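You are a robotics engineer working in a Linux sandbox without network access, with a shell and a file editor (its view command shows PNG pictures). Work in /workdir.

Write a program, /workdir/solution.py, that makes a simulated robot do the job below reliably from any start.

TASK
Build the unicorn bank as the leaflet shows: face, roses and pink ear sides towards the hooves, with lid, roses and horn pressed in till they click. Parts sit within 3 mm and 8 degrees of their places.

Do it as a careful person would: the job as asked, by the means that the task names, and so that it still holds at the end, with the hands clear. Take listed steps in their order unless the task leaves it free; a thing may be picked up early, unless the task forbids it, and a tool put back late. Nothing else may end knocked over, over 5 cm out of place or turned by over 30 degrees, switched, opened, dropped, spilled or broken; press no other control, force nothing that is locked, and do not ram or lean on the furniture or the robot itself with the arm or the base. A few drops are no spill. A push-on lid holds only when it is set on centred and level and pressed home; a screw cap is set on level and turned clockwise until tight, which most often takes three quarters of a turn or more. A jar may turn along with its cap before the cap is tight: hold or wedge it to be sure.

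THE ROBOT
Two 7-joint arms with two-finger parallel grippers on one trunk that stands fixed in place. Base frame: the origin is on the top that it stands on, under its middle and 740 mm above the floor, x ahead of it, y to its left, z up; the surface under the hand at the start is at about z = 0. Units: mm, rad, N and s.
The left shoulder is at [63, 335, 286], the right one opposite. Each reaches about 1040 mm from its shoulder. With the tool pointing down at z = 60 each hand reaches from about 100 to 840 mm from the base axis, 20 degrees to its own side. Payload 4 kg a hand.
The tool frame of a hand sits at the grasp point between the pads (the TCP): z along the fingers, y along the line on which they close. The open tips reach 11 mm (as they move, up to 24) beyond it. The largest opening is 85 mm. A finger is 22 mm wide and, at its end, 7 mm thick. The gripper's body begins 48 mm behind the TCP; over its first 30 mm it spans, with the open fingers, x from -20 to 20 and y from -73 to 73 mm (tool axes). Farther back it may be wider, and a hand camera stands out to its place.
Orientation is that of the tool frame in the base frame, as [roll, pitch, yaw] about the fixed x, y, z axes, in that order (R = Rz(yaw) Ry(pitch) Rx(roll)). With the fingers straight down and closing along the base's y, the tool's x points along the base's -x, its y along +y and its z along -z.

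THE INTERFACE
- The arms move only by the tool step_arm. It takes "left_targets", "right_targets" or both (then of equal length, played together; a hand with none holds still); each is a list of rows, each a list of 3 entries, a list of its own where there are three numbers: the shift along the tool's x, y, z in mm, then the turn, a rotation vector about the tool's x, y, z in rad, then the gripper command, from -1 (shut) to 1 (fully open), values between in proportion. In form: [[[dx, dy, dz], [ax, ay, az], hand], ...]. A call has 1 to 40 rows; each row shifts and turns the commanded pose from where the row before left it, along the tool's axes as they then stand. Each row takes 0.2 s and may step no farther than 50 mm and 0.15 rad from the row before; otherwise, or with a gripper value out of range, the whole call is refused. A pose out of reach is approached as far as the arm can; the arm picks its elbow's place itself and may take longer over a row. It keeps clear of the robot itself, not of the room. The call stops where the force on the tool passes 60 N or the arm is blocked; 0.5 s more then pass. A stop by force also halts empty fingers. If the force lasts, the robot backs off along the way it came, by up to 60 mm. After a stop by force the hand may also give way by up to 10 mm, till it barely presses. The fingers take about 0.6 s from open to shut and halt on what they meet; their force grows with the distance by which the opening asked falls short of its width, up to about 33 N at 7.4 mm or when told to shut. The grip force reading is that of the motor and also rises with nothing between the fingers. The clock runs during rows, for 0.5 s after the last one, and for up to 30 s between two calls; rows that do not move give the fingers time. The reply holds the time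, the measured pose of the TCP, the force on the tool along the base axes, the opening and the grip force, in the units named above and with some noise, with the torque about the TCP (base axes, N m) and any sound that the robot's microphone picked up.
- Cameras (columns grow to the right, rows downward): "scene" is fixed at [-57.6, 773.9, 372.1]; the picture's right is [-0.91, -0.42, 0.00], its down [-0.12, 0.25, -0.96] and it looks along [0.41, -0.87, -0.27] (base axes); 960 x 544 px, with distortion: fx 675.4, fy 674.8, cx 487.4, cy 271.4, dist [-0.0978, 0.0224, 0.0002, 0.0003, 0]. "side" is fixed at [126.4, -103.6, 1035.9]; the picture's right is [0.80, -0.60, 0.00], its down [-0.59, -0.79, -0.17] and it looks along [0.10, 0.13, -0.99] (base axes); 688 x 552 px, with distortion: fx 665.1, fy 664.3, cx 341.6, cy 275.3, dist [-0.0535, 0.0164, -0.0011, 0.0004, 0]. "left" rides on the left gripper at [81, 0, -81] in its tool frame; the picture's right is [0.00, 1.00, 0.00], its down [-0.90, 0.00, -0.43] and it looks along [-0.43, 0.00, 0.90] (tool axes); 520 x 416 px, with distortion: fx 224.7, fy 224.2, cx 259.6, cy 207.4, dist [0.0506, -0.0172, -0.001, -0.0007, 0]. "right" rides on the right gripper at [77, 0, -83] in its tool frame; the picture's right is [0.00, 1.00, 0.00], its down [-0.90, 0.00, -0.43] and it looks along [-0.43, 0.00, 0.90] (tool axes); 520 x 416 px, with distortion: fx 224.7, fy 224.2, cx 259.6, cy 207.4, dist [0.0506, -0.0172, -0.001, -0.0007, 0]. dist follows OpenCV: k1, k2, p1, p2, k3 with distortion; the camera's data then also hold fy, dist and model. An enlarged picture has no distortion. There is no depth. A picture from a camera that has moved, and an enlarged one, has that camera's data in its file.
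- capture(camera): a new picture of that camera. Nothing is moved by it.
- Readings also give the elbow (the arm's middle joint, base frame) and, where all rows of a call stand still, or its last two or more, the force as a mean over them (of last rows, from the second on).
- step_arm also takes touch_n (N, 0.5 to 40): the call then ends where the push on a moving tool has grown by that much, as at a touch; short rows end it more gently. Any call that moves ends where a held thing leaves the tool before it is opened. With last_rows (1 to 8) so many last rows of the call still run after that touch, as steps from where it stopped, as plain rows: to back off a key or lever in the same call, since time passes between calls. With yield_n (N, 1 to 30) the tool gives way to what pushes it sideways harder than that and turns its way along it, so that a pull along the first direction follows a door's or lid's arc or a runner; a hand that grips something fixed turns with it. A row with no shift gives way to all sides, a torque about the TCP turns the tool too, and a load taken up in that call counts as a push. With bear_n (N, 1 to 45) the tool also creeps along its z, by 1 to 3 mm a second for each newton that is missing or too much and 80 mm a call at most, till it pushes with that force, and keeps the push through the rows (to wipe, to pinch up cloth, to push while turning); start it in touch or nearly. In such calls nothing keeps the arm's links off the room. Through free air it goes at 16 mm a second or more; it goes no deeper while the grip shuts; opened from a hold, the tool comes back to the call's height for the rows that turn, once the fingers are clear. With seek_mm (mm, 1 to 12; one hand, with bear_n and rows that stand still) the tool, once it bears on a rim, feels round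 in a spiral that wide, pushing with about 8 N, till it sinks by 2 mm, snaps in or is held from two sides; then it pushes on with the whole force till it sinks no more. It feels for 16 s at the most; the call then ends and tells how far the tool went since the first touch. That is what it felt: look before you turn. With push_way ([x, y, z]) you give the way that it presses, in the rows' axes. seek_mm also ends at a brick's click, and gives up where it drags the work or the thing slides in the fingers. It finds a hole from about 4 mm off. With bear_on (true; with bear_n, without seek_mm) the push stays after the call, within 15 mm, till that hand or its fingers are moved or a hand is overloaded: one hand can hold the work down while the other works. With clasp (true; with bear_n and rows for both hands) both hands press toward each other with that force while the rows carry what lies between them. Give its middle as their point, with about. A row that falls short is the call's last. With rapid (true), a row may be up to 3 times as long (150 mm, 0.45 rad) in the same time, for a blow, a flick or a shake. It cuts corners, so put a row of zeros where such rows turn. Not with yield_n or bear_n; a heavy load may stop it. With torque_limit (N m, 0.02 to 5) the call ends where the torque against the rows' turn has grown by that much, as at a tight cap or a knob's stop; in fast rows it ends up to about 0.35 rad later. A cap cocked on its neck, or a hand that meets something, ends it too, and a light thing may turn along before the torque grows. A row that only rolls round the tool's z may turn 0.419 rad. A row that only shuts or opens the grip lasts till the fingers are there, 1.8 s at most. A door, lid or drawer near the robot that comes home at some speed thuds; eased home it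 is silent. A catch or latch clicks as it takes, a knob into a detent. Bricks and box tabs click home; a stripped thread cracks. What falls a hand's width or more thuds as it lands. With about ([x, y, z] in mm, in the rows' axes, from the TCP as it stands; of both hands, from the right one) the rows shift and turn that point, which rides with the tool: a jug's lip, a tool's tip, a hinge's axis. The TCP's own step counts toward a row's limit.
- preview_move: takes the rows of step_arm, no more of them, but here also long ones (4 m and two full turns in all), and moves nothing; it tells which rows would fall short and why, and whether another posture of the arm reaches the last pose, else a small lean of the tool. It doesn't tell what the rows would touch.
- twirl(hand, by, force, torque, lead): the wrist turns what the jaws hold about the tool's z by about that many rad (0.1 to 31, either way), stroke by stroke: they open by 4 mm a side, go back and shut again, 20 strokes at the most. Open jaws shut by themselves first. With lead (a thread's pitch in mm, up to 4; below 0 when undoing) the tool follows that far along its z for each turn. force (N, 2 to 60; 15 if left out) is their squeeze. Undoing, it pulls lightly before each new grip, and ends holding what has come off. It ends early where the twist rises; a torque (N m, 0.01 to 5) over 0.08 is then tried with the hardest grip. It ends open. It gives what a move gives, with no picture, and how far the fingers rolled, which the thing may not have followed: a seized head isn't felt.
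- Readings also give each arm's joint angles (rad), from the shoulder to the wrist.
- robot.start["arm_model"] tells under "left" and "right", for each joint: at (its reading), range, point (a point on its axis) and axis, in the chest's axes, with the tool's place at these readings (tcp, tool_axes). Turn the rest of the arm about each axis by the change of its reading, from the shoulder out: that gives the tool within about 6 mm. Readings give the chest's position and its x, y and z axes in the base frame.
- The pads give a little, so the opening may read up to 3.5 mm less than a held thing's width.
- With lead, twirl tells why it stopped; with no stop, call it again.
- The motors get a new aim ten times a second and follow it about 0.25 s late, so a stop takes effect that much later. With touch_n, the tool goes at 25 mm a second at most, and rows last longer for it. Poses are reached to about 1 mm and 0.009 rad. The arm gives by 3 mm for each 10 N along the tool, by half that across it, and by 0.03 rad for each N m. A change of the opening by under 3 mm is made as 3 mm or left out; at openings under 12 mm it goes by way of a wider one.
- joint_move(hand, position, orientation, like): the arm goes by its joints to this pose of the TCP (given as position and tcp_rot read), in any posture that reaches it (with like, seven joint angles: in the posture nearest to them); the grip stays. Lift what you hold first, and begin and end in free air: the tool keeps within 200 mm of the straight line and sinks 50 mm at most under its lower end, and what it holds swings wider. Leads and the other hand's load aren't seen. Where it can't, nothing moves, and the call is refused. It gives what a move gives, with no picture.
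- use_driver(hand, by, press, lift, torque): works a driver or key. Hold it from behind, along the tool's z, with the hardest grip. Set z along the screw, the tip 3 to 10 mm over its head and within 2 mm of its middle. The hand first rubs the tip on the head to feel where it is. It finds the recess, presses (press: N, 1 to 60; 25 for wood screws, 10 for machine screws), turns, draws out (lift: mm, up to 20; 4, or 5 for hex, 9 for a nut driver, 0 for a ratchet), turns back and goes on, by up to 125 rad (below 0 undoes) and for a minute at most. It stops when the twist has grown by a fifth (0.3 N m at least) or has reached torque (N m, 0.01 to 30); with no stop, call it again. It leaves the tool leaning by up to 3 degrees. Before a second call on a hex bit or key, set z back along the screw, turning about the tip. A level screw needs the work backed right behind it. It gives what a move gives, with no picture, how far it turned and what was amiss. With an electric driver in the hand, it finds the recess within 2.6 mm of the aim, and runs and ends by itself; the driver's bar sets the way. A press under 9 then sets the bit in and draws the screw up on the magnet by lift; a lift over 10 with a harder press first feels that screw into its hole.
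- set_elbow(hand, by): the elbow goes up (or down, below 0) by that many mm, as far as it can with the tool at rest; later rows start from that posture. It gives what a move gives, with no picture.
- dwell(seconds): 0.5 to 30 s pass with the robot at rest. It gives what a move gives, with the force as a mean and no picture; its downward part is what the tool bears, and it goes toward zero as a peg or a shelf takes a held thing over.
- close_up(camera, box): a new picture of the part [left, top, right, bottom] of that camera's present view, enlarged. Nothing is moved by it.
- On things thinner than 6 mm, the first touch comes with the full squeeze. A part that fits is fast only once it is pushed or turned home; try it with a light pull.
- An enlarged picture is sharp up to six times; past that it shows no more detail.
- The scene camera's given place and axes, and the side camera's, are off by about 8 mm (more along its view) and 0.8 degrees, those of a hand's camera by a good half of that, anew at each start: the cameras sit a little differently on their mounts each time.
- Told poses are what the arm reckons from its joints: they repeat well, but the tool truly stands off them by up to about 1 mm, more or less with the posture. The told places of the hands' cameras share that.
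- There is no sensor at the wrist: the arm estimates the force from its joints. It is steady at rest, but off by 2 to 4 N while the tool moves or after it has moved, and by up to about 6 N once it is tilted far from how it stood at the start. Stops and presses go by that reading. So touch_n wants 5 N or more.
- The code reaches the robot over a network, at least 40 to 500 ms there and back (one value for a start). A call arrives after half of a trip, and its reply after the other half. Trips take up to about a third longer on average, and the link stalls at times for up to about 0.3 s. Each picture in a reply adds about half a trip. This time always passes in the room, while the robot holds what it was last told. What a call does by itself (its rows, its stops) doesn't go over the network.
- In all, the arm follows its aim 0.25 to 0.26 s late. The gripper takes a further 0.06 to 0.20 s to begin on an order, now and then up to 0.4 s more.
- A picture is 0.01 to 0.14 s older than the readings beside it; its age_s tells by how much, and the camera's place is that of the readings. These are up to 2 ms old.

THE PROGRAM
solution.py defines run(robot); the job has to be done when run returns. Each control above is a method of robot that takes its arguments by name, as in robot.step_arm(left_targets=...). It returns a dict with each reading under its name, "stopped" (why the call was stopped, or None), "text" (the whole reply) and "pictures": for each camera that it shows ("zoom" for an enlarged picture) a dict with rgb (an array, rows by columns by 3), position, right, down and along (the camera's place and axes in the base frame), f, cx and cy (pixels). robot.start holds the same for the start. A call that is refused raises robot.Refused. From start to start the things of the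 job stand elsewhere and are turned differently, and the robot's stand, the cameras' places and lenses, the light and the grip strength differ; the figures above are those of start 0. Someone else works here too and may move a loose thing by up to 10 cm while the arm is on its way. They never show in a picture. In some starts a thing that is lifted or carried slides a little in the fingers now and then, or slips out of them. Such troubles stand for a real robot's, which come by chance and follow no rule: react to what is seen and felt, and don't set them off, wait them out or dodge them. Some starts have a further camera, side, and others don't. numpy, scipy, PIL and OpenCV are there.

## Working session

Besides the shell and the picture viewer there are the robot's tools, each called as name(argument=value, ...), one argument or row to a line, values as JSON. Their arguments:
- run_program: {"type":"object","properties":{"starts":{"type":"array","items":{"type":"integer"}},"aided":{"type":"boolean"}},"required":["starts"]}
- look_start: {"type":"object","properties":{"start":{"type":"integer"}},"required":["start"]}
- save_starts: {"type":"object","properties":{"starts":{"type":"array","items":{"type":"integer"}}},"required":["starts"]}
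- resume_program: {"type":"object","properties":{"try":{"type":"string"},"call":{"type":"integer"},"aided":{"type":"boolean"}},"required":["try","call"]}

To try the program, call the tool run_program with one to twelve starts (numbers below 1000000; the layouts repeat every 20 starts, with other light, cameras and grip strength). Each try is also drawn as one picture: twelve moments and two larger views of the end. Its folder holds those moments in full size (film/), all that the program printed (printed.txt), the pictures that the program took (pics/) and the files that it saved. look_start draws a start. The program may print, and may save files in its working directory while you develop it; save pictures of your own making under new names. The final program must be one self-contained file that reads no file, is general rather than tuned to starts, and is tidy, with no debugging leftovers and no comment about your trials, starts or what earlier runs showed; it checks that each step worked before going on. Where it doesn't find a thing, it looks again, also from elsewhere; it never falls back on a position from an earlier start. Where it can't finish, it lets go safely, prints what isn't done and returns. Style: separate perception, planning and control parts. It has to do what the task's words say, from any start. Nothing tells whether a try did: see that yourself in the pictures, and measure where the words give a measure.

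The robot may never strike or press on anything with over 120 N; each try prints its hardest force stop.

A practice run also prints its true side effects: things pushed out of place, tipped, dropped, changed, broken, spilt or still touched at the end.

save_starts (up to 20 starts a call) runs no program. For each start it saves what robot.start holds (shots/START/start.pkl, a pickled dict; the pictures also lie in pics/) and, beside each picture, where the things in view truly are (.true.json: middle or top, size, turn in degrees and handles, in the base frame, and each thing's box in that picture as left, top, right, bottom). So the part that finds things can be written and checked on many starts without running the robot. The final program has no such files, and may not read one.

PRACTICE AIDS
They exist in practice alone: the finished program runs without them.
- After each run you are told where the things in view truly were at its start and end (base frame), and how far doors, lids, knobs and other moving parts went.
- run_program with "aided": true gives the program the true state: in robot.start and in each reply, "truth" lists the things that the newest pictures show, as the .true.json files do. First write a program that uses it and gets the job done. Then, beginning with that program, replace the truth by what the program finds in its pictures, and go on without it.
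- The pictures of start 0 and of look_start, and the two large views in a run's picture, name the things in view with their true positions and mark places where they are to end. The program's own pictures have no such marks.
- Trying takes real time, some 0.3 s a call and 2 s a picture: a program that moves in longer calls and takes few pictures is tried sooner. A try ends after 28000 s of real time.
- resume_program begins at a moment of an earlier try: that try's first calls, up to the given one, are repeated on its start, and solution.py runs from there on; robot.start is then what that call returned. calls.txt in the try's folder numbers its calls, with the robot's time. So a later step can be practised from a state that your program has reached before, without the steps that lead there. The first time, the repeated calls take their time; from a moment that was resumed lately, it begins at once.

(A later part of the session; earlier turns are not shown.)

```bash
cd /workdir; mkdir -p dev; cat > dev/truths.py <<'E'
import json,glob,pickle
for s in range(20):
    T={}
    for f in glob.glob(f'shots/{s}/pics/*.true.json'):
        for t in json.load(open(f))['things']:
            T[(t['name'],tuple(t['centre']))]=t
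    d=pickle.load(open(f'shots/{s}/start.pkl','rb'))
    print('---',s,list(d['pictures']),d['left_position'],d['right_position'], d['chest position'])
    for k in sorted(T):
        t=T[k]; print('  ',t['name'][:22].ljust(22),t['centre'],t['size'],t['yaw'],t['tilt'],t['foot_top_z'], {a:b for a,b in t.items() if a not in('name','centre','size','yaw','tilt','foot_top_z','box')} or '')
E
python3 dev/truths.py
```

```text
--- 0 ['scene', 'right', 'left', 'side'] [369.5, 71.1, 365.8] [377.3, -262.0, 359.5] [-0.0, 0.1, 285.8]
   bank cup               [323.0, 1.0, 45.0] [108.0, 124.0, 90.0] -65.0 0 [0.0, 90.0] 
   bank first parts board [347.0, 211.0, 5.0] [200.0, 200.0, 9.0] -99.0 0 [0.0, 9.0] 
   bank second parts boar [298.0, -209.0, 11.0] [200.0, 200.0, 21.0] -92.0 0 [0.0, 21.0] 
   face sleeve            [390.0, 176.0, 52.0] [98.0, 98.0, 85.0] -155.0 0 [9.0, 94.0] 
   foam ear               [338.0, -210.0, 35.0] [25.0, 4.0, 51.0] -92.0 0 [9.0, 60.0] 
   foam ear               [340.0, -156.0, 35.0] [25.0, 4.0, 51.0] -92.0 0 [9.0, 60.0] 
   leaflet                [607.0, 15.0, 133.0] [420.0, 193.0, 265.0] -90.0 0 [0.0, 265.0] 
   maned bank lid         [257.0, 262.0, 28.0] [98.0, 98.0, 38.0] -174.0 0 [9.0, 47.0] 
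   peg horn               [334.0, -111.0, 17.0] [21.0, 21.0, 70.0] 177.0 102 [0.0, 34.0] 
   peg rose               [172.0, -145.0, 10.0] [22.0, 21.0, 27.0] -14.0 85 [-7.0, 26.0] 
   peg rose               [414.0, -256.0, 10.0] [22.0, 21.0, 27.0] -103.0 86 [-2.0, 21.0] 
   peg rose               [450.0, -314.0, 10.0] [22.0, 21.0, 27.0] -97.0 86 [-2.0, 21.0] 
--- 1 ['scene', 'right', 'left', 'side'] [376.0, 15.7, 310.5] [353.8, -293.9, 348.0] [-0.1, -0.0, 285.8]
   bank cup               [320.0, -22.0, 45.0] [108.0, 124.0, 90.0] -87.0 0 [0.0, 90.0] 
   bank first parts board [326.0, 194.0, 5.0] [200.0, 200.0, 9.0] -86.0 0 [0.0, 9.0] 
   bank second parts boar [325.0, -255.0, 11.0] [200.0, 200.0, 21.0] -90.0 0 [0.0, 21.0] 
   face sleeve            [432.0, 310.0, 47.0] [98.0, 98.0, 85.0] 62.0 6 [-1.0, 96.0] 
   foam ear               [365.0, -255.0, 35.0] [25.0, 4.0, 51.0] -90.0 0 [9.0, 60.0] 
   foam ear               [365.0, -200.0, 35.0] [25.0, 4.0, 51.0] -90.0 0 [9.0, 60.0] 
   leaflet                [580.0, -84.0, 133.0] [420.0, 193.0, 265.0] -100.0 0 [0.0, 265.0] 
   maned bank lid         [216.0, 209.0, 27.0] [98.0, 98.0, 38.0] 157.0 11 [-4.0, 57.0] 
   peg horn               [217.0, -248.0, 14.0] [21.0, 21.0, 70.0] 178.0 80 [-2.0, 31.0] 
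   peg rose               [181.0, -289.0, 10.0] [22.0, 21.0, 27.0] -20.0 86 [-2.0, 21.0] 
   peg rose               [247.0, -298.0, 19.0] [22.0, 21.0, 27.0] 14.0 86 [7.0, 30.0] 
   peg rose               [270.0, -136.0, 10.0] [22.0, 21.0, 27.0] 5.0 86 [-2.0, 21.0] 
--- 2 ['scene', 'right', 'left', 'side'] [347.9, 300.9, 350.9] [375.2, -30.3, 307.2] [0.0, 0.0, 285.9]
   bank cup               [275.0, 100.0, 45.0] [108.0, 124.0, 90.0] -90.0 0 [0.0, 90.0] 
   bank first parts board [285.0, 328.0, 5.0] [200.0, 200.0, 9.0] -88.0 0 [0.0, 9.0] 
   bank second parts boar [275.0, -105.0, 11.0] [200.0, 200.0, 21.0] -90.0 0 [0.0, 21.0] 
   face sleeve            [339.0, 427.0, 50.0] [98.0, 98.0, 85.0] -177.0 10 [-2.0, 103.0] 
   foam ear               [315.0, -105.0, 35.0] [25.0, 4.0, 51.0] -90.0 0 [9.0, 60.0] 
   foam ear               [315.0, -50.0, 35.0] [25.0, 4.0, 51.0] -90.0 0 [9.0, 60.0] 
   leaflet                [506.0, 79.0, 133.0] [420.0, 193.0, 265.0] -88.0 0 [0.0, 265.0] 
   maned bank lid         [176.0, 253.0, 26.0] [98.0, 98.0, 38.0] 105.0 10 [-3.0, 55.0] 
   peg horn               [342.0, 10.0, 12.0] [21.0, 21.0, 70.0] 50.0 85 [-3.0, 28.0] 
   peg rose               [139.0, -20.0, 10.0] [22.0, 21.0, 27.0] -142.0 86 [-2.0, 21.0] 
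   peg rose               [356.0, -243.0, 10.0] [22.0, 21.0, 27.0] 10.0 86 [-2.0, 21.0] 
   peg rose               [364.0, -194.0, 19.0] [22.0, 21.0, 27.0] -74.0 86 [7.0, 30.0] 
--- 3 ['scene', 'right', 'left', 'side'] [424.0, 461.6, 326.9] [375.8, -13.0, 283.8] [-0.1, 0.1, 285.9]
   bank cup               [334.0, 164.0, 45.0] [108.0, 124.0, 90.0] -103.0 0 [0.0, 90.0] 
   bank first parts board [330.0, 390.0, 5.0] [200.0, 200.0, 9.0] -95.0 0 [0.0, 9.0] 
   bank second parts boar [325.0, -48.0, 11.0] [200.0, 200.0, 21.0] -92.0 0 [0.0, 21.0] 
   face sleeve            [409.0, 302.0, 49.0] [98.0, 98.0, 85.0] 168.0 8 [-3.0, 100.0] 
   foam ear               [365.0, -50.0, 35.0] [25.0, 4.0, 51.0] -92.0 0 [9.0, 60.0] 
   foam ear               [367.0, 5.0, 35.0] [25.0, 4.0, 51.0] -92.0 0 [9.0, 60.0] 
   leaflet                [618.0, 178.0, 133.0] [420.0, 193.0, 265.0] -89.0 0 [0.0, 265.0] 
   maned bank lid         [413.0, 462.0, 28.0] [98.0, 98.0, 38.0] 43.0 0 [9.0, 47.0] 
   peg horn               [421.0, -53.0, 17.0] [21.0, 21.0, 70.0] -87.0 102 [0.0, 34.0] 
   peg rose               [229.0, -69.0, 19.0] [22.0, 21.0, 27.0] 6.0 86 [7.0, 30.0] 
   peg rose               [260.0, -130.0, 19.0] [22.0, 21.0, 27.0] 68.0 86 [7.0, 30.0] 
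   peg rose               [449.0, 200.0, 10.0] [22.0, 21.0, 27.0] 58.0 86 [-2.0, 21.0] 
--- 4 ['scene', 'right', 'left', 'side'] [442.2, 126.8, 273.4] [410.6, -207.2, 294.0] [0.0, 0.1, 285.8]
   bank cup               [290.0, 7.0, 45.0] [108.0, 124.0, 90.0] -81.0 0 [0.0, 90.0] 
   bank first parts board [328.0, 240.0, 5.0] [200.0, 200.0, 9.0] -67.0 0 [0.0, 9.0] 
   bank second parts boar [289.0, -216.0, 11.0] [200.0, 200.0, 21.0] -93.0 0 [0.0, 21.0] 
   face sleeve            [377.0, 382.0, 47.0] [98.0, 98.0, 85.0] 118.0 6 [-2.0, 97.0] 
   foam ear               [329.0, -218.0, 35.0] [25.0, 4.0, 51.0] -93.0 0 [9.0, 60.0] 
   foam ear               [332.0, -163.0, 35.0] [25.0, 4.0, 51.0] -93.0 0 [9.0, 60.0] 
   leaflet                [599.0, -34.0, 133.0] [420.0, 193.0, 265.0] -96.0 0 [0.0, 265.0] 
   maned bank lid         [259.0, 157.0, 28.0] [98.0, 98.0, 38.0] 71.0 0 [9.0, 47.0] 
   peg horn               [255.0, -329.0, 12.0] [21.0, 21.0, 70.0] -45.0 86 [-5.0, 29.0] 
   peg rose               [402.0, 138.0, 14.0] [22.0, 21.0, 27.0] -1.0 180 [0.0, 27.0] 
   peg rose               [408.0, -135.0, 10.0] [22.0, 21.0, 27.0] 169.0 86 [-2.0, 21.0] 
   peg rose               [451.0, -172.0, 10.0] [22.0, 21.0, 27.0] 94.0 86 [-2.0, 21.0] 
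--- 5 ['scene', 'right', 'left', 'side'] [370.1, 67.8, 289.0] [344.0, -306.1, 365.8] [0.0, -0.1, 285.7]
   bank cup               [263.0, -57.0, 45.0] [108.0, 124.0, 90.0] -83.0 0 [0.0, 90.0] 
   bank first parts board [238.0, 182.0, 5.0] [200.0, 200.0, 9.0] -93.0 0 [0.0, 9.0] 
   bank second parts boar [257.0, -254.0, 11.0] [200.0, 200.0, 21.0] -95.0 0 [0.0, 21.0] 
   face sleeve            [284.0, 222.0, 52.0] [98.0, 98.0, 85.0] -93.0 0 [9.0, 94.0] 
   foam ear               [297.0, -257.0, 35.0] [25.0, 4.0, 51.0] -95.0 0 [9.0, 60.0] 
   foam ear               [302.0, -203.0, 35.0] [25.0, 4.0, 51.0] -95.0 0 [9.0, 60.0] 
   leaflet                [512.0, -29.0, 133.0] [420.0, 193.0, 265.0] -89.0 0 [0.0, 265.0] 
   maned bank lid         [124.0, 122.0, 26.0] [98.0, 98.0, 38.0] -134.0 10 [-5.0, 57.0] 
   peg horn               [131.0, -96.0, 8.0] [21.0, 21.0, 70.0] 78.0 102 [-14.0, 30.0] 
   peg rose               [363.0, -107.0, 10.0] [22.0, 21.0, 27.0] 162.0 86 [-2.0, 21.0] 
   peg rose               [373.0, -223.0, 11.0] [22.0, 21.0, 27.0] -92.0 46 [-8.0, 29.0] 
   peg rose               [397.0, -288.0, 10.0] [22.0, 21.0, 27.0] -173.0 86 [-5.0, 25.0] 
--- 6 ['scene', 'right', 'left', 'side'] [341.4, 157.7, 365.4] [357.2, -118.8, 353.2] [0.0, 0.0, 285.7]
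   bank cup               [248.0, 20.0, 45.0] [108.0, 124.0, 90.0] -93.0 0 [0.0, 90.0] 
   bank first parts board [287.0, 206.0, 5.0] [200.0, 200.0, 9.0] -95.0 0 [0.0, 9.0] 
   bank second parts boar [238.0, -179.0, 11.0] [200.0, 200.0, 21.0] -87.0 0 [0.0, 21.0] 
   face sleeve            [351.0, 333.0, 48.0] [98.0, 98.0, 85.0] 177.0 7 [0.0, 96.0] 
   foam ear               [275.0, -122.0, 35.0] [25.0, 4.0, 51.0] -87.0 0 [9.0, 60.0] 
   foam ear               [278.0, -177.0, 35.0] [25.0, 4.0, 51.0] -87.0 0 [9.0, 60.0] 
   leaflet                [542.0, -25.0, 133.0] [420.0, 193.0, 265.0] -88.0 0 [0.0, 265.0] 
   maned bank lid         [207.0, 251.0, 28.0] [98.0, 98.0, 38.0] 6.0 0 [9.0, 47.0] 
   peg horn               [404.0, -93.0, 8.0] [21.0, 21.0, 70.0] -116.0 102 [-9.0, 25.0] 
   peg rose               [142.0, -116.0, 19.0] [22.0, 21.0, 27.0] -177.0 86 [7.0, 30.0] 
   peg rose               [144.0, -67.0, 10.0] [22.0, 21.0, 27.0] 7.0 53 [-7.0, 27.0] 
   peg rose               [220.0, 131.0, 19.0] [22.0, 21.0, 27.0] -7.0 86 [7.0, 30.0] 
--- 7 ['scene', 'right', 'left', 'side'] [376.4, 17.2, 265.8] [430.4, -331.9, 320.6] [0.1, 0.1, 285.8]
   bank cup               [325.0, -50.0, 45.0] [108.0, 124.0, 90.0] -90.0 0 [0.0, 90.0] 
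   bank first parts board [307.0, 175.0, 5.0] [200.0, 200.0, 9.0] -77.0 0 [0.0, 9.0] 
   bank second parts boar [300.0, -228.0, 11.0] [200.0, 200.0, 21.0] -84.0 0 [0.0, 21.0] 
   face sleeve            [265.0, 261.0, 52.0] [98.0, 98.0, 85.0] -86.0 0 [9.0, 94.0] 
   foam ear               [334.0, -170.0, 35.0] [25.0, 4.0, 51.0] -84.0 0 [9.0, 60.0] 
   foam ear               [339.0, -224.0, 35.0] [25.0, 4.0, 51.0] -84.0 0 [9.0, 60.0] 
   leaflet                [588.0, -61.0, 133.0] [420.0, 193.0, 265.0] -97.0 0 [0.0, 265.0] 
   maned bank lid         [148.0, 97.0, 19.0] [98.0, 98.0, 38.0] -168.0 0 [0.0, 38.0] 
   peg horn               [239.0, -352.0, 12.0] [21.0, 21.0, 70.0] -46.0 87 [-3.0, 26.0] 
   peg rose               [388.0, 162.0, 19.0] [22.0, 21.0, 27.0] 31.0 86 [7.0, 30.0] 
   peg rose               [392.0, -315.0, 19.0] [22.0, 21.0, 27.0] 108.0 86 [7.0, 30.0] 
   peg rose               [425.0, 6.0, 10.0] [22.0, 21.0, 27.0] -123.0 86 [-2.0, 21.0] 
--- 8 ['scene', 'right', 'left', 'side'] [441.2, 445.9, 282.3] [376.3, 6.6, 316.7] [-0.0, 0.0, 285.8]
   bank cup               [311.0, 158.0, 45.0] [108.0, 124.0, 90.0] -112.0 0 [0.0, 90.0] 
   bank first parts board [313.0, 392.0, 5.0] [200.0, 200.0, 9.0] -65.0 0 [0.0, 9.0] 
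   bank second parts boar [325.0, -55.0, 11.0] [200.0, 200.0, 21.0] -90.0 0 [0.0, 21.0] 
   face sleeve            [326.0, 525.0, 48.0] [98.0, 98.0, 85.0] 157.0 7 [-2.0, 99.0] 
   foam ear               [365.0, -55.0, 35.0] [25.0, 4.0, 51.0] -90.0 0 [9.0, 60.0] 
   foam ear               [365.0, 0.0, 35.0] [25.0, 4.0, 51.0] -90.0 0 [9.0, 60.0] 
   leaflet                [608.0, 177.0, 133.0] [420.0, 193.0, 265.0] -89.0 0 [0.0, 265.0] 
   maned bank lid         [235.0, 337.0, 28.0] [98.0, 98.0, 38.0] -118.0 0 [9.0, 47.0] 
   peg horn               [500.0, -63.0, 8.0] [21.0, 21.0, 70.0] -94.0 102 [-11.0, 27.0] 
   peg rose               [195.0, 53.0, 10.0] [22.0, 21.0, 27.0] -178.0 86 [-2.0, 21.0] 
   peg rose               [451.0, -37.0, 10.0] [22.0, 21.0, 27.0] 65.0 86 [-2.0, 21.0] 
   peg rose               [455.0, 52.0, 10.0] [22.0, 21.0, 27.0] -121.0 86 [-2.0, 21.0] 
--- 9 ['scene', 'right', 'left', 'side'] [440.6, 131.8, 298.7] [415.8, -195.1, 287.9] [0.1, 0.2, 285.6]
   bank cup               [356.0, 21.0, 45.0] [108.0, 124.0, 90.0] -91.0 0 [0.0, 90.0] 
   bank first parts board [322.0, 277.0, 5.0] [200.0, 200.0, 9.0] -117.0 0 [0.0, 9.0] 
   bank second parts boar [303.0, -169.0, 11.0] [200.0, 200.0, 21.0] -85.0 0 [0.0, 21.0] 
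   face sleeve            [444.0, 366.0, 48.0] [98.0, 98.0, 85.0] -46.0 6 [-1.0, 97.0] 
   foam ear               [338.0, -111.0, 35.0] [25.0, 4.0, 51.0] -85.0 0 [9.0, 60.0] 
   foam ear               [343.0, -166.0, 35.0] [25.0, 4.0, 51.0] -85.0 0 [9.0, 60.0] 
   leaflet                [614.0, 21.0, 133.0] [420.0, 193.0, 265.0] -93.0 0 [0.0, 265.0] 
   maned bank lid         [372.0, 200.0, 28.0] [98.0, 98.0, 38.0] -56.0 0 [9.0, 47.0] 
   peg horn               [155.0, -78.0, 8.0] [21.0, 21.0, 70.0] -153.0 102 [-9.0, 25.0] 
   peg rose               [187.0, -151.0, 10.0] [22.0, 21.0, 27.0] 16.0 86 [-2.0, 21.0] 
   peg rose               [197.0, -271.0, 10.0] [22.0, 21.0, 27.0] -6.0 86 [-2.0, 21.0] 
   peg rose               [460.0, -136.0, 10.0] [22.0, 21.0, 27.0] -85.0 86 [-2.0, 21.0] 
--- 10 ['scene', 'right', 'left', 'side'] [409.8, 511.7, 282.5] [374.3, 37.1, 287.5] [-0.0, 0.1, 285.7]
   bank cup               [259.0, 127.0, 45.0] [108.0, 124.0, 90.0] -84.0 0 [0.0, 90.0] 
   bank first parts board [303.0, 341.0, 5.0] [200.0, 200.0, 9.0] -96.0 0 [0.0, 9.0] 
   bank second parts boar [275.0, -55.0, 11.0] [200.0, 200.0, 21.0] -90.0 0 [0.0, 21.0] 
   face sleeve            [368.0, 338.0, 52.0] [98.0, 98.0, 85.0] -174.0 0 [9.0, 94.0] 
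   foam ear               [315.0, -55.0, 35.0] [25.0, 4.0, 51.0] -90.0 0 [9.0, 60.0] 
   foam ear               [315.0, 0.0, 35.0] [25.0, 4.0, 51.0] -90.0 0 [9.0, 60.0] 
   leaflet                [560.0, 146.0, 133.0] [420.0, 193.0, 265.0] -94.0 0 [0.0, 265.0] 
   maned bank lid         [214.0, 355.0, 28.0] [98.0, 98.0, 38.0] 136.0 0 [9.0, 47.0] 
   peg horn               [381.0, 63.0, 8.0] [21.0, 21.0, 70.0] -35.0 102 [-9.0, 25.0] 
   peg rose               [139.0, -102.0, 10.0] [22.0, 21.0, 27.0] -115.0 86 [-2.0, 21.0] 
   peg rose               [189.0, -87.0, 19.0] [22.0, 21.0, 27.0] -59.0 86 [7.0, 30.0] 
   peg rose               [237.0, 237.0, 11.0] [22.0, 21.0, 27.0] 178.0 42 [-8.0, 30.0] 
--- 11 ['scene', 'right', 'left', 'side'] [430.5, 161.7, 364.2] [389.1, -245.7, 353.2] [0.0, 0.1, 285.8]
   bank cup               [342.0, 30.0, 45.0] [108.0, 124.0, 90.0] -90.0 0 [0.0, 90.0] 
   bank first parts board [292.0, 250.0, 5.0] [200.0, 200.0, 9.0] -82.0 0 [0.0, 9.0] 
   bank second parts boar [325.0, -155.0, 11.0] [200.0, 200.0, 21.0] -90.0 0 [0.0, 21.0] 
   face sleeve            [383.0, 372.0, 47.0] [98.0, 98.0, 85.0] 84.0 6 [-2.0, 97.0] 
   foam ear               [365.0, -155.0, 35.0] [25.0, 4.0, 51.0] -90.0 0 [9.0, 60.0] 
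   foam ear               [365.0, -100.0, 35.0] [25.0, 4.0, 51.0] -90.0 0 [9.0, 60.0] 
   leaflet                [576.0, 36.0, 133.0] [420.0, 193.0, 265.0] -98.0 0 [0.0, 265.0] 
   maned bank lid         [224.0, 214.0, 28.0] [98.0, 98.0, 38.0] -92.0 0 [9.0, 47.0] 
   peg horn               [406.0, -249.0, 17.0] [21.0, 21.0, 70.0] -115.0 102 [-2.0, 36.0] 
   peg rose               [184.0, -217.0, 10.0] [22.0, 21.0, 27.0] 127.0 86 [-2.0, 21.0] 
   peg rose               [204.0, -160.0, 14.0] [22.0, 21.0, 27.0] -106.0 180 [0.0, 27.0] 
   peg rose               [443.0, -164.0, 14.0] [22.0, 21.0, 27.0] 88.0 180 [0.0, 27.0] 
--- 12 ['scene', 'right', 'left', 'side'] [374.8, 29.3, 312.8] [384.7, -250.4, 337.8] [-0.1, -0.1, 285.8]
   bank cup               [290.0, -28.0, 45.0] [108.0, 124.0, 90.0] -91.0 0 [0.0, 90.0] 
   bank first parts board [285.0, 177.0, 5.0] [200.0, 200.0, 9.0] -89.0 0 [0.0, 9.0] 
   bank second parts boar [325.0, -255.0, 11.0] [200.0, 200.0, 21.0] -90.0 0 [0.0, 21.0] 
   face sleeve            [355.0, 299.0, 48.0] [98.0, 98.0, 85.0] 47.0 7 [-2.0, 98.0] 
   foam ear               [365.0, -255.0, 35.0] [25.0, 4.0, 51.0] -90.0 0 [9.0, 60.0] 
   foam ear               [365.0, -200.0, 35.0] [25.0, 4.0, 51.0] -90.0 0 [9.0, 60.0] 
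   leaflet                [554.0, -51.0, 133.0] [420.0, 193.0, 265.0] -91.0 0 [0.0, 265.0] 
   maned bank lid         [190.0, 173.0, 28.0] [98.0, 98.0, 38.0] 146.0 0 [9.0, 47.0] 
   peg horn               [351.0, -132.0, 8.0] [21.0, 21.0, 70.0] 13.0 102 [-9.0, 25.0] 
   peg rose               [184.0, -165.0, 10.0] [22.0, 21.0, 27.0] -28.0 86 [-2.0, 21.0] 
   peg rose               [228.0, -283.0, 19.0] [22.0, 21.0, 27.0] 18.0 86 [7.0, 30.0] 
   peg rose               [454.0, -346.0, 10.0] [22.0, 21.0, 27.0] -177.0 86 [-2.0, 21.0] 
--- 13 ['scene', 'right', 'left', 'side'] [400.3, 227.5, 328.3] [365.5, -88.7, 365.3] [0.0, -0.0, 286.0]
   bank cup               [303.0, 104.0, 45.0] [108.0, 124.0, 90.0] -70.0 0 [0.0, 90.0] 
   bank first parts board [302.0, 304.0, 5.0] [200.0, 200.0, 9.0] -90.0 0 [0.0, 9.0] 
   bank second parts boar [325.0, -105.0, 11.0] [200.0, 200.0, 21.0] -90.0 0 [0.0, 21.0] 
   face sleeve            [314.0, 435.0, 48.0] [98.0, 98.0, 85.0] -110.0 7 [-2.0, 98.0] 
   foam ear               [365.0, -105.0, 35.0] [25.0, 4.0, 51.0] -90.0 0 [9.0, 60.0] 
   foam ear               [365.0, -50.0, 35.0] [25.0, 4.0, 51.0] -90.0 0 [9.0, 60.0] 
   leaflet                [601.0, 82.0, 133.0] [420.0, 193.0, 265.0] -89.0 0 [0.0, 265.0] 
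   maned bank lid         [321.0, 256.0, 28.0] [98.0, 98.0, 38.0] -166.0 0 [9.0, 47.0] 
   peg horn               [460.0, -117.0, 8.0] [21.0, 21.0, 70.0] -48.0 102 [-13.0, 29.0] 
   peg rose               [188.0, -105.0, 10.0] [22.0, 21.0, 27.0] 101.0 86 [-2.0, 21.0] 
   peg rose               [196.0, 231.0, 11.0] [22.0, 21.0, 27.0] -80.0 93 [0.0, 23.0] 
   peg rose               [215.0, -146.0, 11.0] [22.0, 21.0, 27.0] -85.0 93 [0.0, 23.0] 
--- 14 ['scene', 'right', 'left', 'side'] [362.3, 97.7, 326.2] [390.7, -241.6, 343.9] [-0.0, 0.1, 285.7]
   bank cup               [362.0, -35.0, 45.0] [108.0, 124.0, 90.0] -91.0 0 [0.0, 90.0] 
   bank first parts board [319.0, 171.0, 5.0] [200.0, 200.0, 9.0] -86.0 0 [0.0, 9.0] 
   bank second parts boar [301.0, -243.0, 11.0] [200.0, 200.0, 21.0] -88.0 0 [0.0, 21.0] 
   face sleeve            [408.0, 172.0, 52.0] [98.0, 98.0, 85.0] -4.0 0 [9.0, 94.0] 
   foam ear               [339.0, -187.0, 35.0] [25.0, 4.0, 51.0] -88.0 0 [9.0, 60.0] 
   foam ear               [341.0, -242.0, 35.0] [25.0, 4.0, 51.0] -88.0 0 [9.0, 60.0] 
   leaflet                [617.0, -11.0, 133.0] [420.0, 193.0, 265.0] -91.0 0 [0.0, 265.0] 
   maned bank lid         [219.0, 177.0, 28.0] [98.0, 98.0, 38.0] -127.0 0 [9.0, 47.0] 
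   peg horn               [291.0, -155.0, 17.0] [21.0, 21.0, 70.0] 59.0 102 [0.0, 34.0] 
   peg rose               [240.0, -156.0, 19.0] [22.0, 21.0, 27.0] 73.0 86 [7.0, 30.0] 
   peg rose               [321.0, -329.0, 19.0] [22.0, 21.0, 27.0] 8.0 86 [7.0, 30.0] 
   peg rose               [382.0, -390.0, 10.0] [22.0, 21.0, 27.0] -89.0 86 [-2.0, 21.0] 
--- 15 ['scene', 'right', 'left', 'side'] [430.8, 332.0, 358.1] [376.2, -7.8, 354.5] [0.0, 0.2, 285.8]
   bank cup               [319.0, 150.0, 45.0] [108.0, 124.0, 90.0] -83.0 0 [0.0, 90.0] 
   bank first parts board [301.0, 391.0, 5.0] [200.0, 200.0, 9.0] -81.0 0 [0.0, 9.0] 
   bank second parts boar [299.0, -43.0, 11.0] [200.0, 200.0, 21.0] -85.0 0 [0.0, 21.0] 
   face sleeve            [361.0, 522.0, 48.0] [98.0, 98.0, 85.0] -171.0 6 [-2.0, 97.0] 
   foam ear               [334.0, 16.0, 35.0] [25.0, 4.0, 51.0] -85.0 0 [9.0, 60.0] 
   foam ear               [339.0, -39.0, 35.0] [25.0, 4.0, 51.0] -85.0 0 [9.0, 60.0] 
   leaflet                [587.0, 124.0, 133.0] [420.0, 193.0, 265.0] -88.0 0 [0.0, 265.0] 
   maned bank lid         [232.0, 383.0, 28.0] [98.0, 98.0, 38.0] 159.0 0 [9.0, 47.0] 
   peg horn               [435.0, -138.0, 8.0] [21.0, 21.0, 70.0] 124.0 102 [-13.0, 29.0] 
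   peg rose               [203.0, -67.0, 19.0] [22.0, 21.0, 27.0] -178.0 86 [7.0, 30.0] 
   peg rose               [278.0, -186.0, 10.0] [22.0, 21.0, 27.0] -22.0 86 [-2.0, 21.0] 
   peg rose               [448.0, 2.0, 10.0] [22.0, 21.0, 27.0] 34.0 86 [-2.0, 21.0] 
--- 16 ['scene', 'right', 'left', 'side'] [445.2, 114.6, 291.0] [412.0, -355.1, 342.5] [-0.1, 0.1, 285.7]
   bank cup               [298.0, -8.0, 45.0] [108.0, 124.0, 90.0] -75.0 0 [0.0, 90.0] 
   bank first parts board [320.0, 206.0, 5.0] [200.0, 200.0, 9.0] -91.0 0 [0.0, 9.0] 
   bank second parts boar [325.0, -205.0, 11.0] [200.0, 200.0, 21.0] -90.0 0 [0.0, 21.0] 
   face sleeve            [422.0, 281.0, 48.0] [98.0, 98.0, 85.0] 6.0 7 [-2.0, 99.0] 
   foam ear               [365.0, -205.0, 35.0] [25.0, 4.0, 51.0] -90.0 0 [9.0, 60.0] 
   foam ear               [365.0, -150.0, 35.0] [25.0, 4.0, 51.0] -90.0 0 [9.0, 60.0] 
   leaflet                [621.0, 17.0, 133.0] [420.0, 193.0, 265.0] -89.0 0 [0.0, 265.0] 
   maned bank lid         [199.0, 150.0, 25.0] [98.0, 98.0, 38.0] 86.0 9 [-1.0, 52.0] 
   peg horn               [438.0, -199.0, 13.0] [21.0, 21.0, 70.0] 5.0 83 [-1.0, 28.0] 
   peg rose               [185.0, -217.0, 10.0] [22.0, 21.0, 27.0] -73.0 86 [-2.0, 21.0] 
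   peg rose               [437.0, 146.0, 10.0] [22.0, 21.0, 27.0] 47.0 86 [-2.0, 21.0] 
   peg rose               [442.0, -153.0, 10.0] [22.0, 21.0, 27.0] 165.0 86 [-2.0, 21.0] 
--- 17 ['scene', 'right', 'left', 'side'] [430.7, 331.9, 310.8] [362.6, -100.1, 336.8] [-0.0, 0.0, 285.8]
   bank cup               [331.0, 85.0, 45.0] [108.0, 124.0, 90.0] -88.0 0 [0.0, 90.0] 
   bank first parts board [314.0, 339.0, 5.0] [200.0, 200.0, 9.0] -87.0 0 [0.0, 9.0] 
   bank second parts boar [314.0, -100.0, 11.0] [200.0, 200.0, 21.0] -97.0 0 [0.0, 21.0] 
   face sleeve            [373.0, 451.0, 49.0] [98.0, 98.0, 85.0] -26.0 8 [-1.0, 98.0] 
   foam ear               [354.0, -105.0, 35.0] [25.0, 4.0, 51.0] -97.0 0 [9.0, 60.0] 
   foam ear               [361.0, -50.0, 35.0] [25.0, 4.0, 51.0] -97.0 0 [9.0, 60.0] 
   leaflet                [575.0, 89.0, 133.0] [420.0, 193.0, 265.0] -90.0 0 [0.0, 265.0] 
   maned bank lid         [236.0, 336.0, 28.0] [98.0, 98.0, 38.0] -158.0 0 [9.0, 47.0] 
   peg horn               [382.0, -105.0, 17.0] [21.0, 21.0, 70.0] 130.0 102 [0.0, 34.0] 
   peg rose               [179.0, 213.0, 10.0] [22.0, 21.0, 27.0] -10.0 86 [-2.0, 21.0] 
   peg rose               [206.0, -14.0, 10.0] [22.0, 21.0, 27.0] 62.0 86 [-2.0, 21.0] 
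   peg rose               [323.0, -46.0, 19.0] [22.0, 21.0, 27.0] -52.0 86 [7.0, 30.0] 
--- 18 ['scene', 'right', 'left', 'side'] [450.4, 91.7, 261.5] [401.6, -223.4, 331.1] [-0.0, 0.1, 286.0]
   bank cup               [305.0, 34.0, 45.0] [108.0, 124.0, 90.0] -75.0 0 [0.0, 90.0] 
   bank first parts board [287.0, 260.0, 5.0] [200.0, 200.0, 9.0] -81.0 0 [0.0, 9.0] 
   bank second parts boar [289.0, -173.0, 11.0] [200.0, 200.0, 21.0] -76.0 0 [0.0, 21.0] 
   face sleeve            [384.0, 206.0, 50.0] [98.0, 98.0, 85.0] 101.0 9 [-3.0, 102.0] 
   foam ear               [314.0, -110.0, 35.0] [25.0, 4.0, 51.0] -76.0 0 [9.0, 60.0] 
   foam ear               [328.0, -163.0, 35.0] [25.0, 4.0, 51.0] -76.0 0 [9.0, 60.0] 
   leaflet                [596.0, 22.0, 133.0] [420.0, 193.0, 265.0] -95.0 0 [0.0, 265.0] 
   maned bank lid         [251.0, 212.0, 28.0] [98.0, 98.0, 38.0] -81.0 0 [9.0, 47.0] 
   peg horn               [221.0, -225.0, 17.0] [21.0, 21.0, 70.0] -116.0 102 [-2.0, 36.0] 
   peg rose               [181.0, -198.0, 10.0] [22.0, 21.0, 27.0] -161.0 86 [-2.0, 21.0] 
   peg rose               [437.0, -31.0, 10.0] [22.0, 21.0, 27.0] -73.0 86 [-2.0, 21.0] 
   peg rose               [457.0, -232.0, 10.0] [22.0, 21.0, 27.0] 75.0 86 [-2.0, 21.0] 
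--- 19 ['scene', 'right', 'left', 'side'] [380.7, 257.2, 365.6] [452.4, -82.0, 266.6] [0.1, -0.0, 285.9]
   bank cup               [330.0, 158.0, 45.0] [108.0, 124.0, 90.0] -100.0 0 [0.0, 90.0] 
   bank first parts board [348.0, 353.0, 5.0] [200.0, 200.0, 9.0] -80.0 0 [0.0, 9.0] 
   bank second parts boar [314.0, -48.0, 11.0] [200.0, 200.0, 21.0] -90.0 0 [0.0, 21.0] 
   face sleeve            [405.0, 463.0, 49.0] [98.0, 98.0, 85.0] 154.0 8 [-1.0, 98.0] 
   foam ear               [354.0, -48.0, 35.0] [25.0, 4.0, 51.0] -90.0 0 [9.0, 60.0] 
   foam ear               [354.0, 7.0, 35.0] [25.0, 4.0, 51.0] -90.0 0 [9.0, 60.0] 
   leaflet                [611.0, 179.0, 133.0] [420.0, 193.0, 265.0] -88.0 0 [0.0, 265.0] 
   maned bank lid         [280.0, 334.0, 28.0] [98.0, 98.0, 38.0] 11.0 0 [9.0, 47.0] 
   peg horn               [335.0, -210.0, 8.0] [21.0, 21.0, 70.0] -7.0 102 [-9.0, 25.0] 
   peg rose               [238.0, -140.0, 19.0] [22.0, 21.0, 27.0] 91.0 86 [7.0, 30.0] 
   peg rose               [297.0, 81.0, 10.0] [22.0, 21.0, 27.0] 99.0 85 [-7.0, 26.0] 
   peg rose               [403.0, -130.0, 19.0] [22.0, 21.0, 27.0] 87.0 87 [7.0, 30.0] 
```

```bash
cd /workdir; python3 -c "
import cv2,numpy as np
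for k in range(2):
    ims=[cv2.imread(f'shots/{s}/pics/000_side.png')[:,130:] for s in range(k*10,k*10+10)]
    ims=[cv2.resize(i,(400,396),interpolation=cv2.INTER_AREA) for i in ims]
    cv2.imwrite(f'dev/m{k}.png',np.vstack([np.hstack(ims[:5]),np.hstack(ims[5:])]))
"
```

```text
(no output)
```

View /workdir/dev/m0.png

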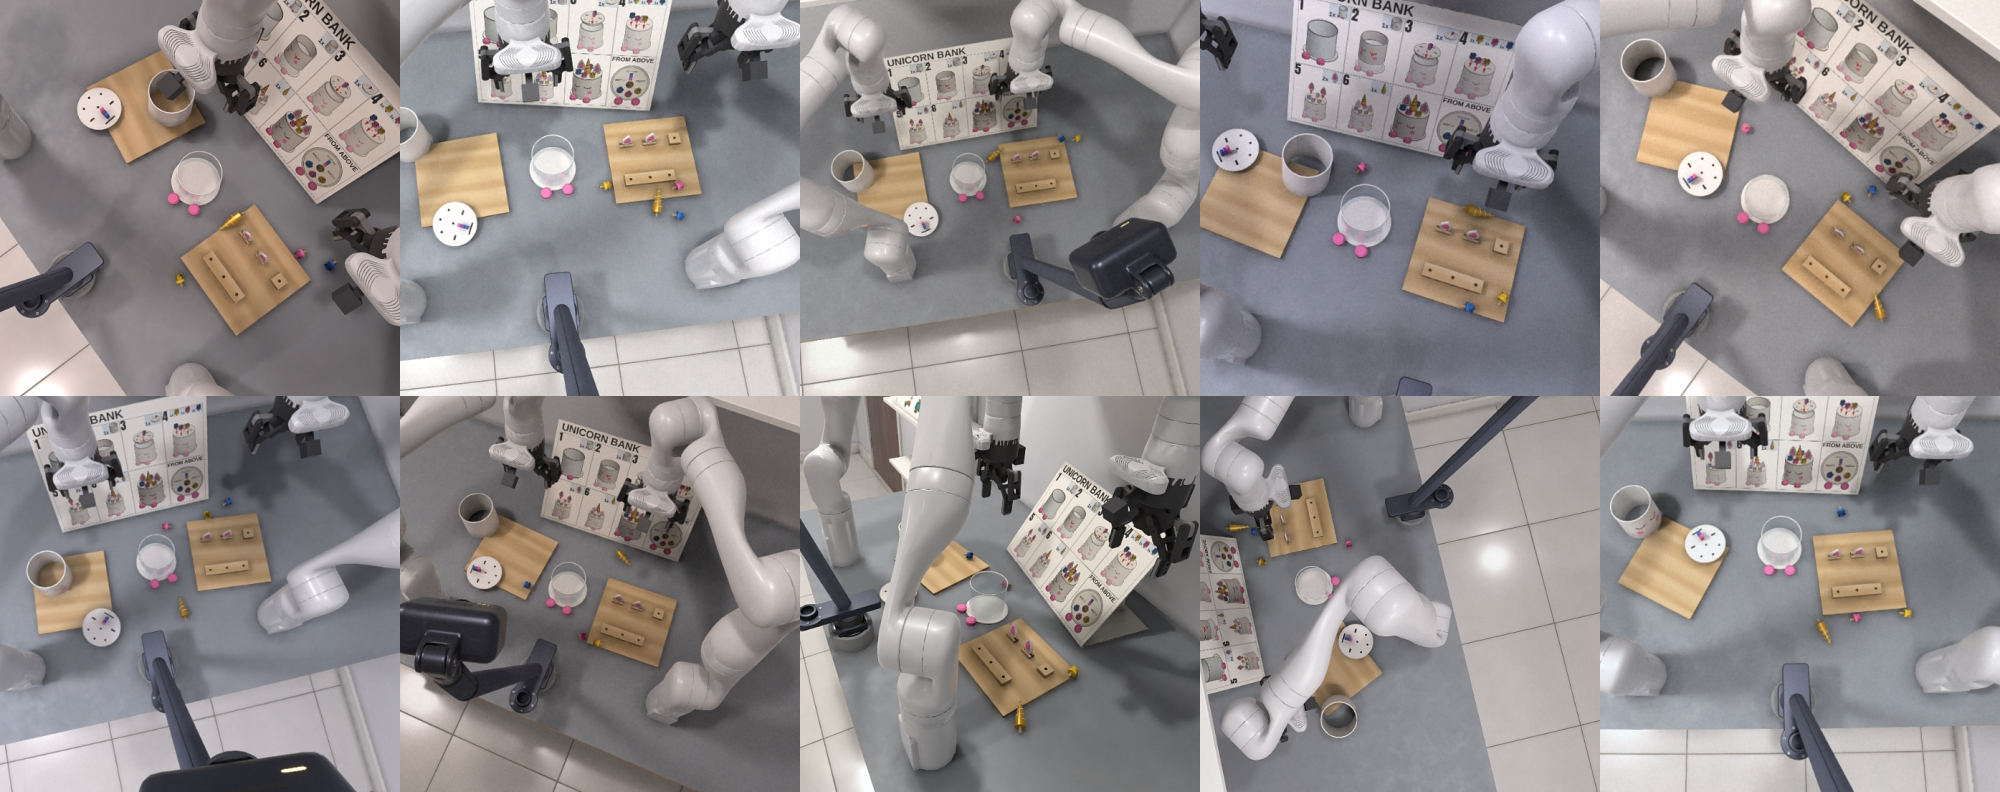

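View /workdir/dev/m1.png

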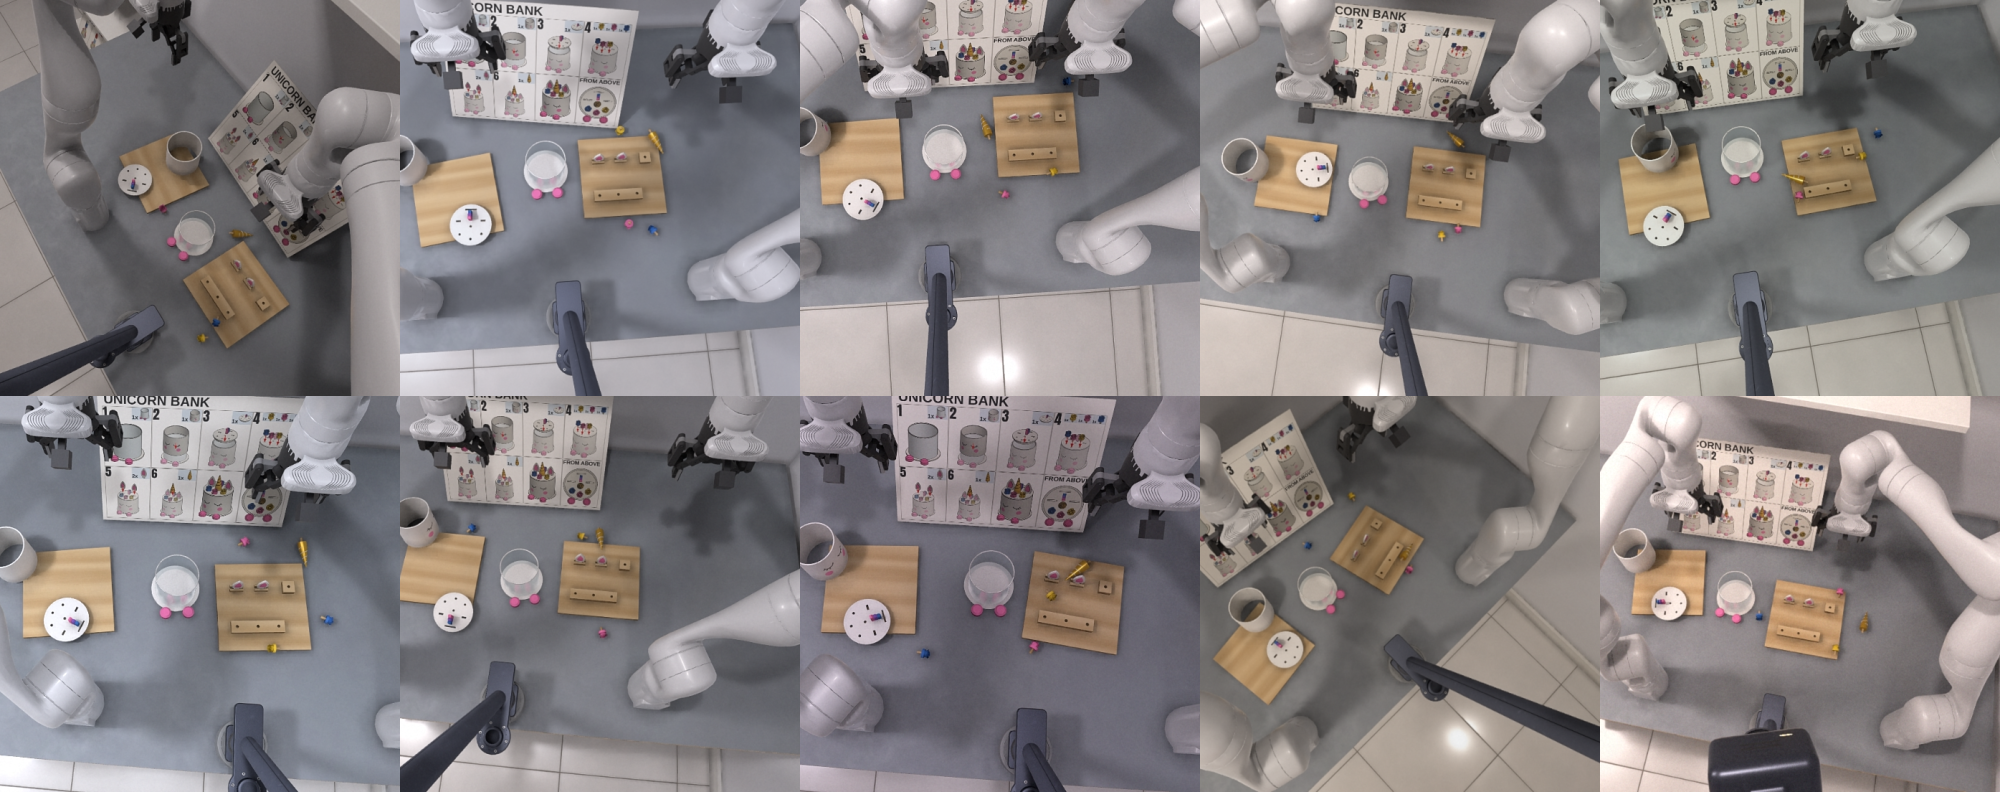

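```bash
cd /workdir; cat > dev/base.py <<'E'
import numpy as np, cv2, pickle
from scipy.spatial.transform import Rotation as Rot
def unit(v): v=np.asarray(v,float); return v/np.linalg.norm(v)
def Rz(a): return Rot.from_rotvec([0,0,a]).as_matrix()
def Ry(a): return Rot.from_rotvec([0,a,0]).as_matrix()
def Rx(a): return Rot.from_rotvec([a,0,0]).as_matrix()
DOWN=np.diag([-1.,1,-1])
class A:
    def __init__(s,robot):
        s.r=robot; s.last=robot.start; s.g={'left':1,'right':1}
    def pose(s,h):
        return np.array(s.last[h+'_position'],float),Rot.from_euler('xyz',s.last[h+'_tcp_rot']).as_matrix()
    def rows(s,h,p,R,g=None,step=45,turn=.14):
        p0,R0=s.pose(h); p=np.asarray(p,float)
        if g is not None: s.g[h]=g
        rv=Rot.from_matrix(R0.T@R).as_rotvec()
        n=int(max(1,np.ceil(np.linalg.norm(p-p0)/step),np.ceil(np.linalg.norm(rv)/turn)))
        rows=[];Rc=R0
        for i in range(n):
            rows.append([list(map(float,Rc.T@(p-p0)/n)),list(map(float,rv/n)),float(s.g[h])])
            Rc=Rc@Rot.from_rotvec(rv/n).as_matrix()
        return rows
    def go(s,h,p,R,g=None,step=45,turn=.14,**k):
        rows=s.rows(h,p,R,g,step,turn)
        for i in range(0,len(rows),40):
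            s.last=s.r.step_arm(**{h+'_targets':rows[i:i+40]},**k)
        return s.last
    def camat(s,h,target,dist,R):
        off={'left':np.array([81,0,-81.]),'right':np.array([77,0,-83.])}[h]
        al=R@np.array([-.431,0,.902])
        return np.asarray(target,float)-al*dist-R@off
E
cat dev/base.py > solution.py; cat >> solution.py <<'E'
def run(robot):
    a=A(robot)
    import time
    t=time.time()
    r=a.go('left',[330,300,330],DOWN)
    print(r['text']); print(r.keys(), list(r['pictures']), time.time()-t)
    R=Ry(-0.45)@DOWN
    r=a.go('right',[400,89,330],R)
    print(r['text'])
    t=time.time();r=robot.capture(camera='right'); print(r['text'],time.time()-t)
    t=time.time();r=robot.close_up(camera='right',box=[130,0,390,208]); print(r['text'],time.time()-t)
    z=r['pictures']['zoom']; print({k:(v.shape if k=='rgb' else v) for k,v in z.items()})
    r=a.go('right',[250,-200,330],DOWN)
    for b in ([300,0,450,110],[400,0,550,110],[300,80,450,190],[400,80,550,190]):
        r=robot.close_up(camera='side',box=b)
        z=r['pictures']['zoom']; print({k:(v.shape if k=='rgb' else v) for k,v in z.items()})
E
```

```text
(no output)
```

run_program(
  starts=[17],
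)

```text
start 17: the program ran to its end; ended at 7 s after 9 calls; force stops 0; side effects: none; picture: runs/002_start17/film.png
truly, at the start (base frame, mm): bank cup middle [331.0, 85.0, 45.0], turned -88.0 degrees; face sleeve middle [373.0, 451.0, 49.0], turned -26.0 degrees; foam ear middle [361.0, -50.0, 35.0], turned -97.0 degrees; foam ear middle [354.0, -105.0, 35.0], turned -97.0 degrees; maned bank lid middle [236.0, 336.0, 28.0], turned -158.0 degrees; peg rose middle [179.0, 213.0, 10.0], turned -10.0 degrees; peg rose middle [206.0, -14.0, 10.0], turned 62.0 degrees; peg rose middle [323.0, -46.0, 19.0], turned -52.0 degrees; peg horn middle [382.0, -105.0, 17.0], turned 130.0 degrees; bank first parts board middle [314.0, 339.0, 5.0], turned -87.0 degrees; bank second parts board middle [314.0, -100.0, 11.0], turned -97.0 degrees; leaflet middle [575.0, 89.0, 133.0], turned -90.0 degrees
truly, at the end (base frame, mm): bank cup middle [331.0, 85.0, 45.0], turned -88.0 degrees; face sleeve middle [373.0, 451.0, 49.0], turned -26.0 degrees; foam ear middle [361.0, -50.0, 35.0], turned -97.0 degrees; foam ear middle [354.0, -105.0, 35.0], turned -97.0 degrees; maned bank lid middle [236.0, 336.0, 28.0], turned -158.0 degrees; peg rose middle [179.0, 213.0, 10.0], turned -10.0 degrees; peg rose middle [206.0, -14.0, 10.0], turned 62.0 degrees; peg rose middle [323.0, -46.0, 19.0], turned -52.0 degrees; peg horn middle [382.0, -105.0, 17.0], turned 130.0 degrees; bank first parts board middle [314.0, 339.0, 5.0], turned -87.0 degrees; bank second parts board middle [314.0, -100.0, 11.0], turned -97.0 degrees; leaflet middle [575.0, 89.0, 133.0], turned -90.0 degrees
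, 'left_torque', 'left_grip_width', 'left_finger_force', 'left_joint angles', 'left_elbow', 'right_position', 'right_tcp_rot', 'right_wrist_force', 'right_torque', 'right_grip_width', 'right_finger_force', 'right_joint angles', 'right_elbow', "left joints allow a turn about the tool's z of", 'chest position', 'chest axes', 'pictures']) [] 1.149991750717163
time: 3.6
left_position: [329.8, 300.2, 329.6]
left_tcp_rot: [-3.141, 0.0, 3.142]
left_wrist_force: [2.1, -0.8, -1.0]
left_torque: [0.18, 0.37, 0.02]
left_grip_width: 85.1
left_finger_force: 0.0
left_joint angles: [-1.199, 0.565, -1.97, 1.843, 0.517, 1.543, 2.29]
left_elbow: [126.9, 539.9, 644.1]
right_position: [400.2, 88.1, 329.4]
right_tcp_rot: [3.14, 0.448, -3.141]
right_wrist_force: [-1.3, 0.9, 0.2]
right_torque: [-0.07, -0.12, -0.03]
right_grip_width: 85.1
right_finger_force: 0.0
right_joint angles: [0.874, 0.414, -0.361, 1.389, 0.593, 1.241, 1.784]
right_elbow: [172.2, -205.8, 672.0]
right joints allow a turn about the tool's z of: [6.109, -1.396]
chest position: [-0.0, 0.0, 285.8]
chest axes: [[1.0, 0.0, 0.0], [0.0, 1.0, 0.0], [0.0, 0.0, 1.0]]
taken 1.1480183601379395
2.03 times; it has an f, cx and cy of its own 0.7667267322540283
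{'position': array([294.5,  88.4, 370.9]), 'right': array([-8.e-04,  1.e+00, -9.e-04]), 'down': array([0.6276, 0.0011, 0.7785]), 'along': array([ 7.785e-01,  1.000e-04, -6.277e-01]), 'f': 456.0, 'cx': 258.8, 'cy': 412.3, 'age_s': 0.043, 'rgb': (417, 520, 3)}
{'position': array([ -10.4,  137.2, 1014.4]), 'right': array([ 0.0772, -0.997 ,  0.    ]), 'down': array([-0.9505, -0.0736, -0.3019]), 'along': array([ 0.301 ,  0.0233, -0.9533]), 'f': 3104.0, 'cx': 190.8, 'cy': 1282.8, 'age_s': 0.081, 'rgb': (548, 688, 3)}
{'position': array([ -10.4,  137.2, 1014.4]), 'right': array([ 0.0772, -0.997 ,  0.    ]), 'down': array([-0.9505, -0.0736, -0.3019]), 'along': array([ 0.301 ,  0.0233, -0.9533]), 'f': 3085.3, 'cx': -264.9, 'cy': 1278.6, 'age_s': 0.088, 'rgb': (548, 688, 3)}
{'position': array([ -10.4,  137.2, 1014.4]), 'right': array([ 0.0772, -0.997 ,  0.    ]), 'down': array([-0.9505, -0.0736, -0.3019]), 'along': array([ 0.301 ,  0.0233, -0.9533]), 'f': 3116.0, 'cx': 190.8, 'cy': 917.3, 'age_s': 0.094, 'rgb': (548, 688, 3)}
{'position': array([ -10.4,  137.2, 1014.4]), 'right': array([ 0.0772, -0.997 ,  0.    ]), 'down': array([-0.9505, -0.0736, -0.3019]), 'along': array([ 0.301 ,  0.0233, -0.9533]), 'f': 3097.2, 'cx': -265.2, 'cy': 914.8, 'age_s': 0.1, 'rgb': (548, 688, 3)}
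```

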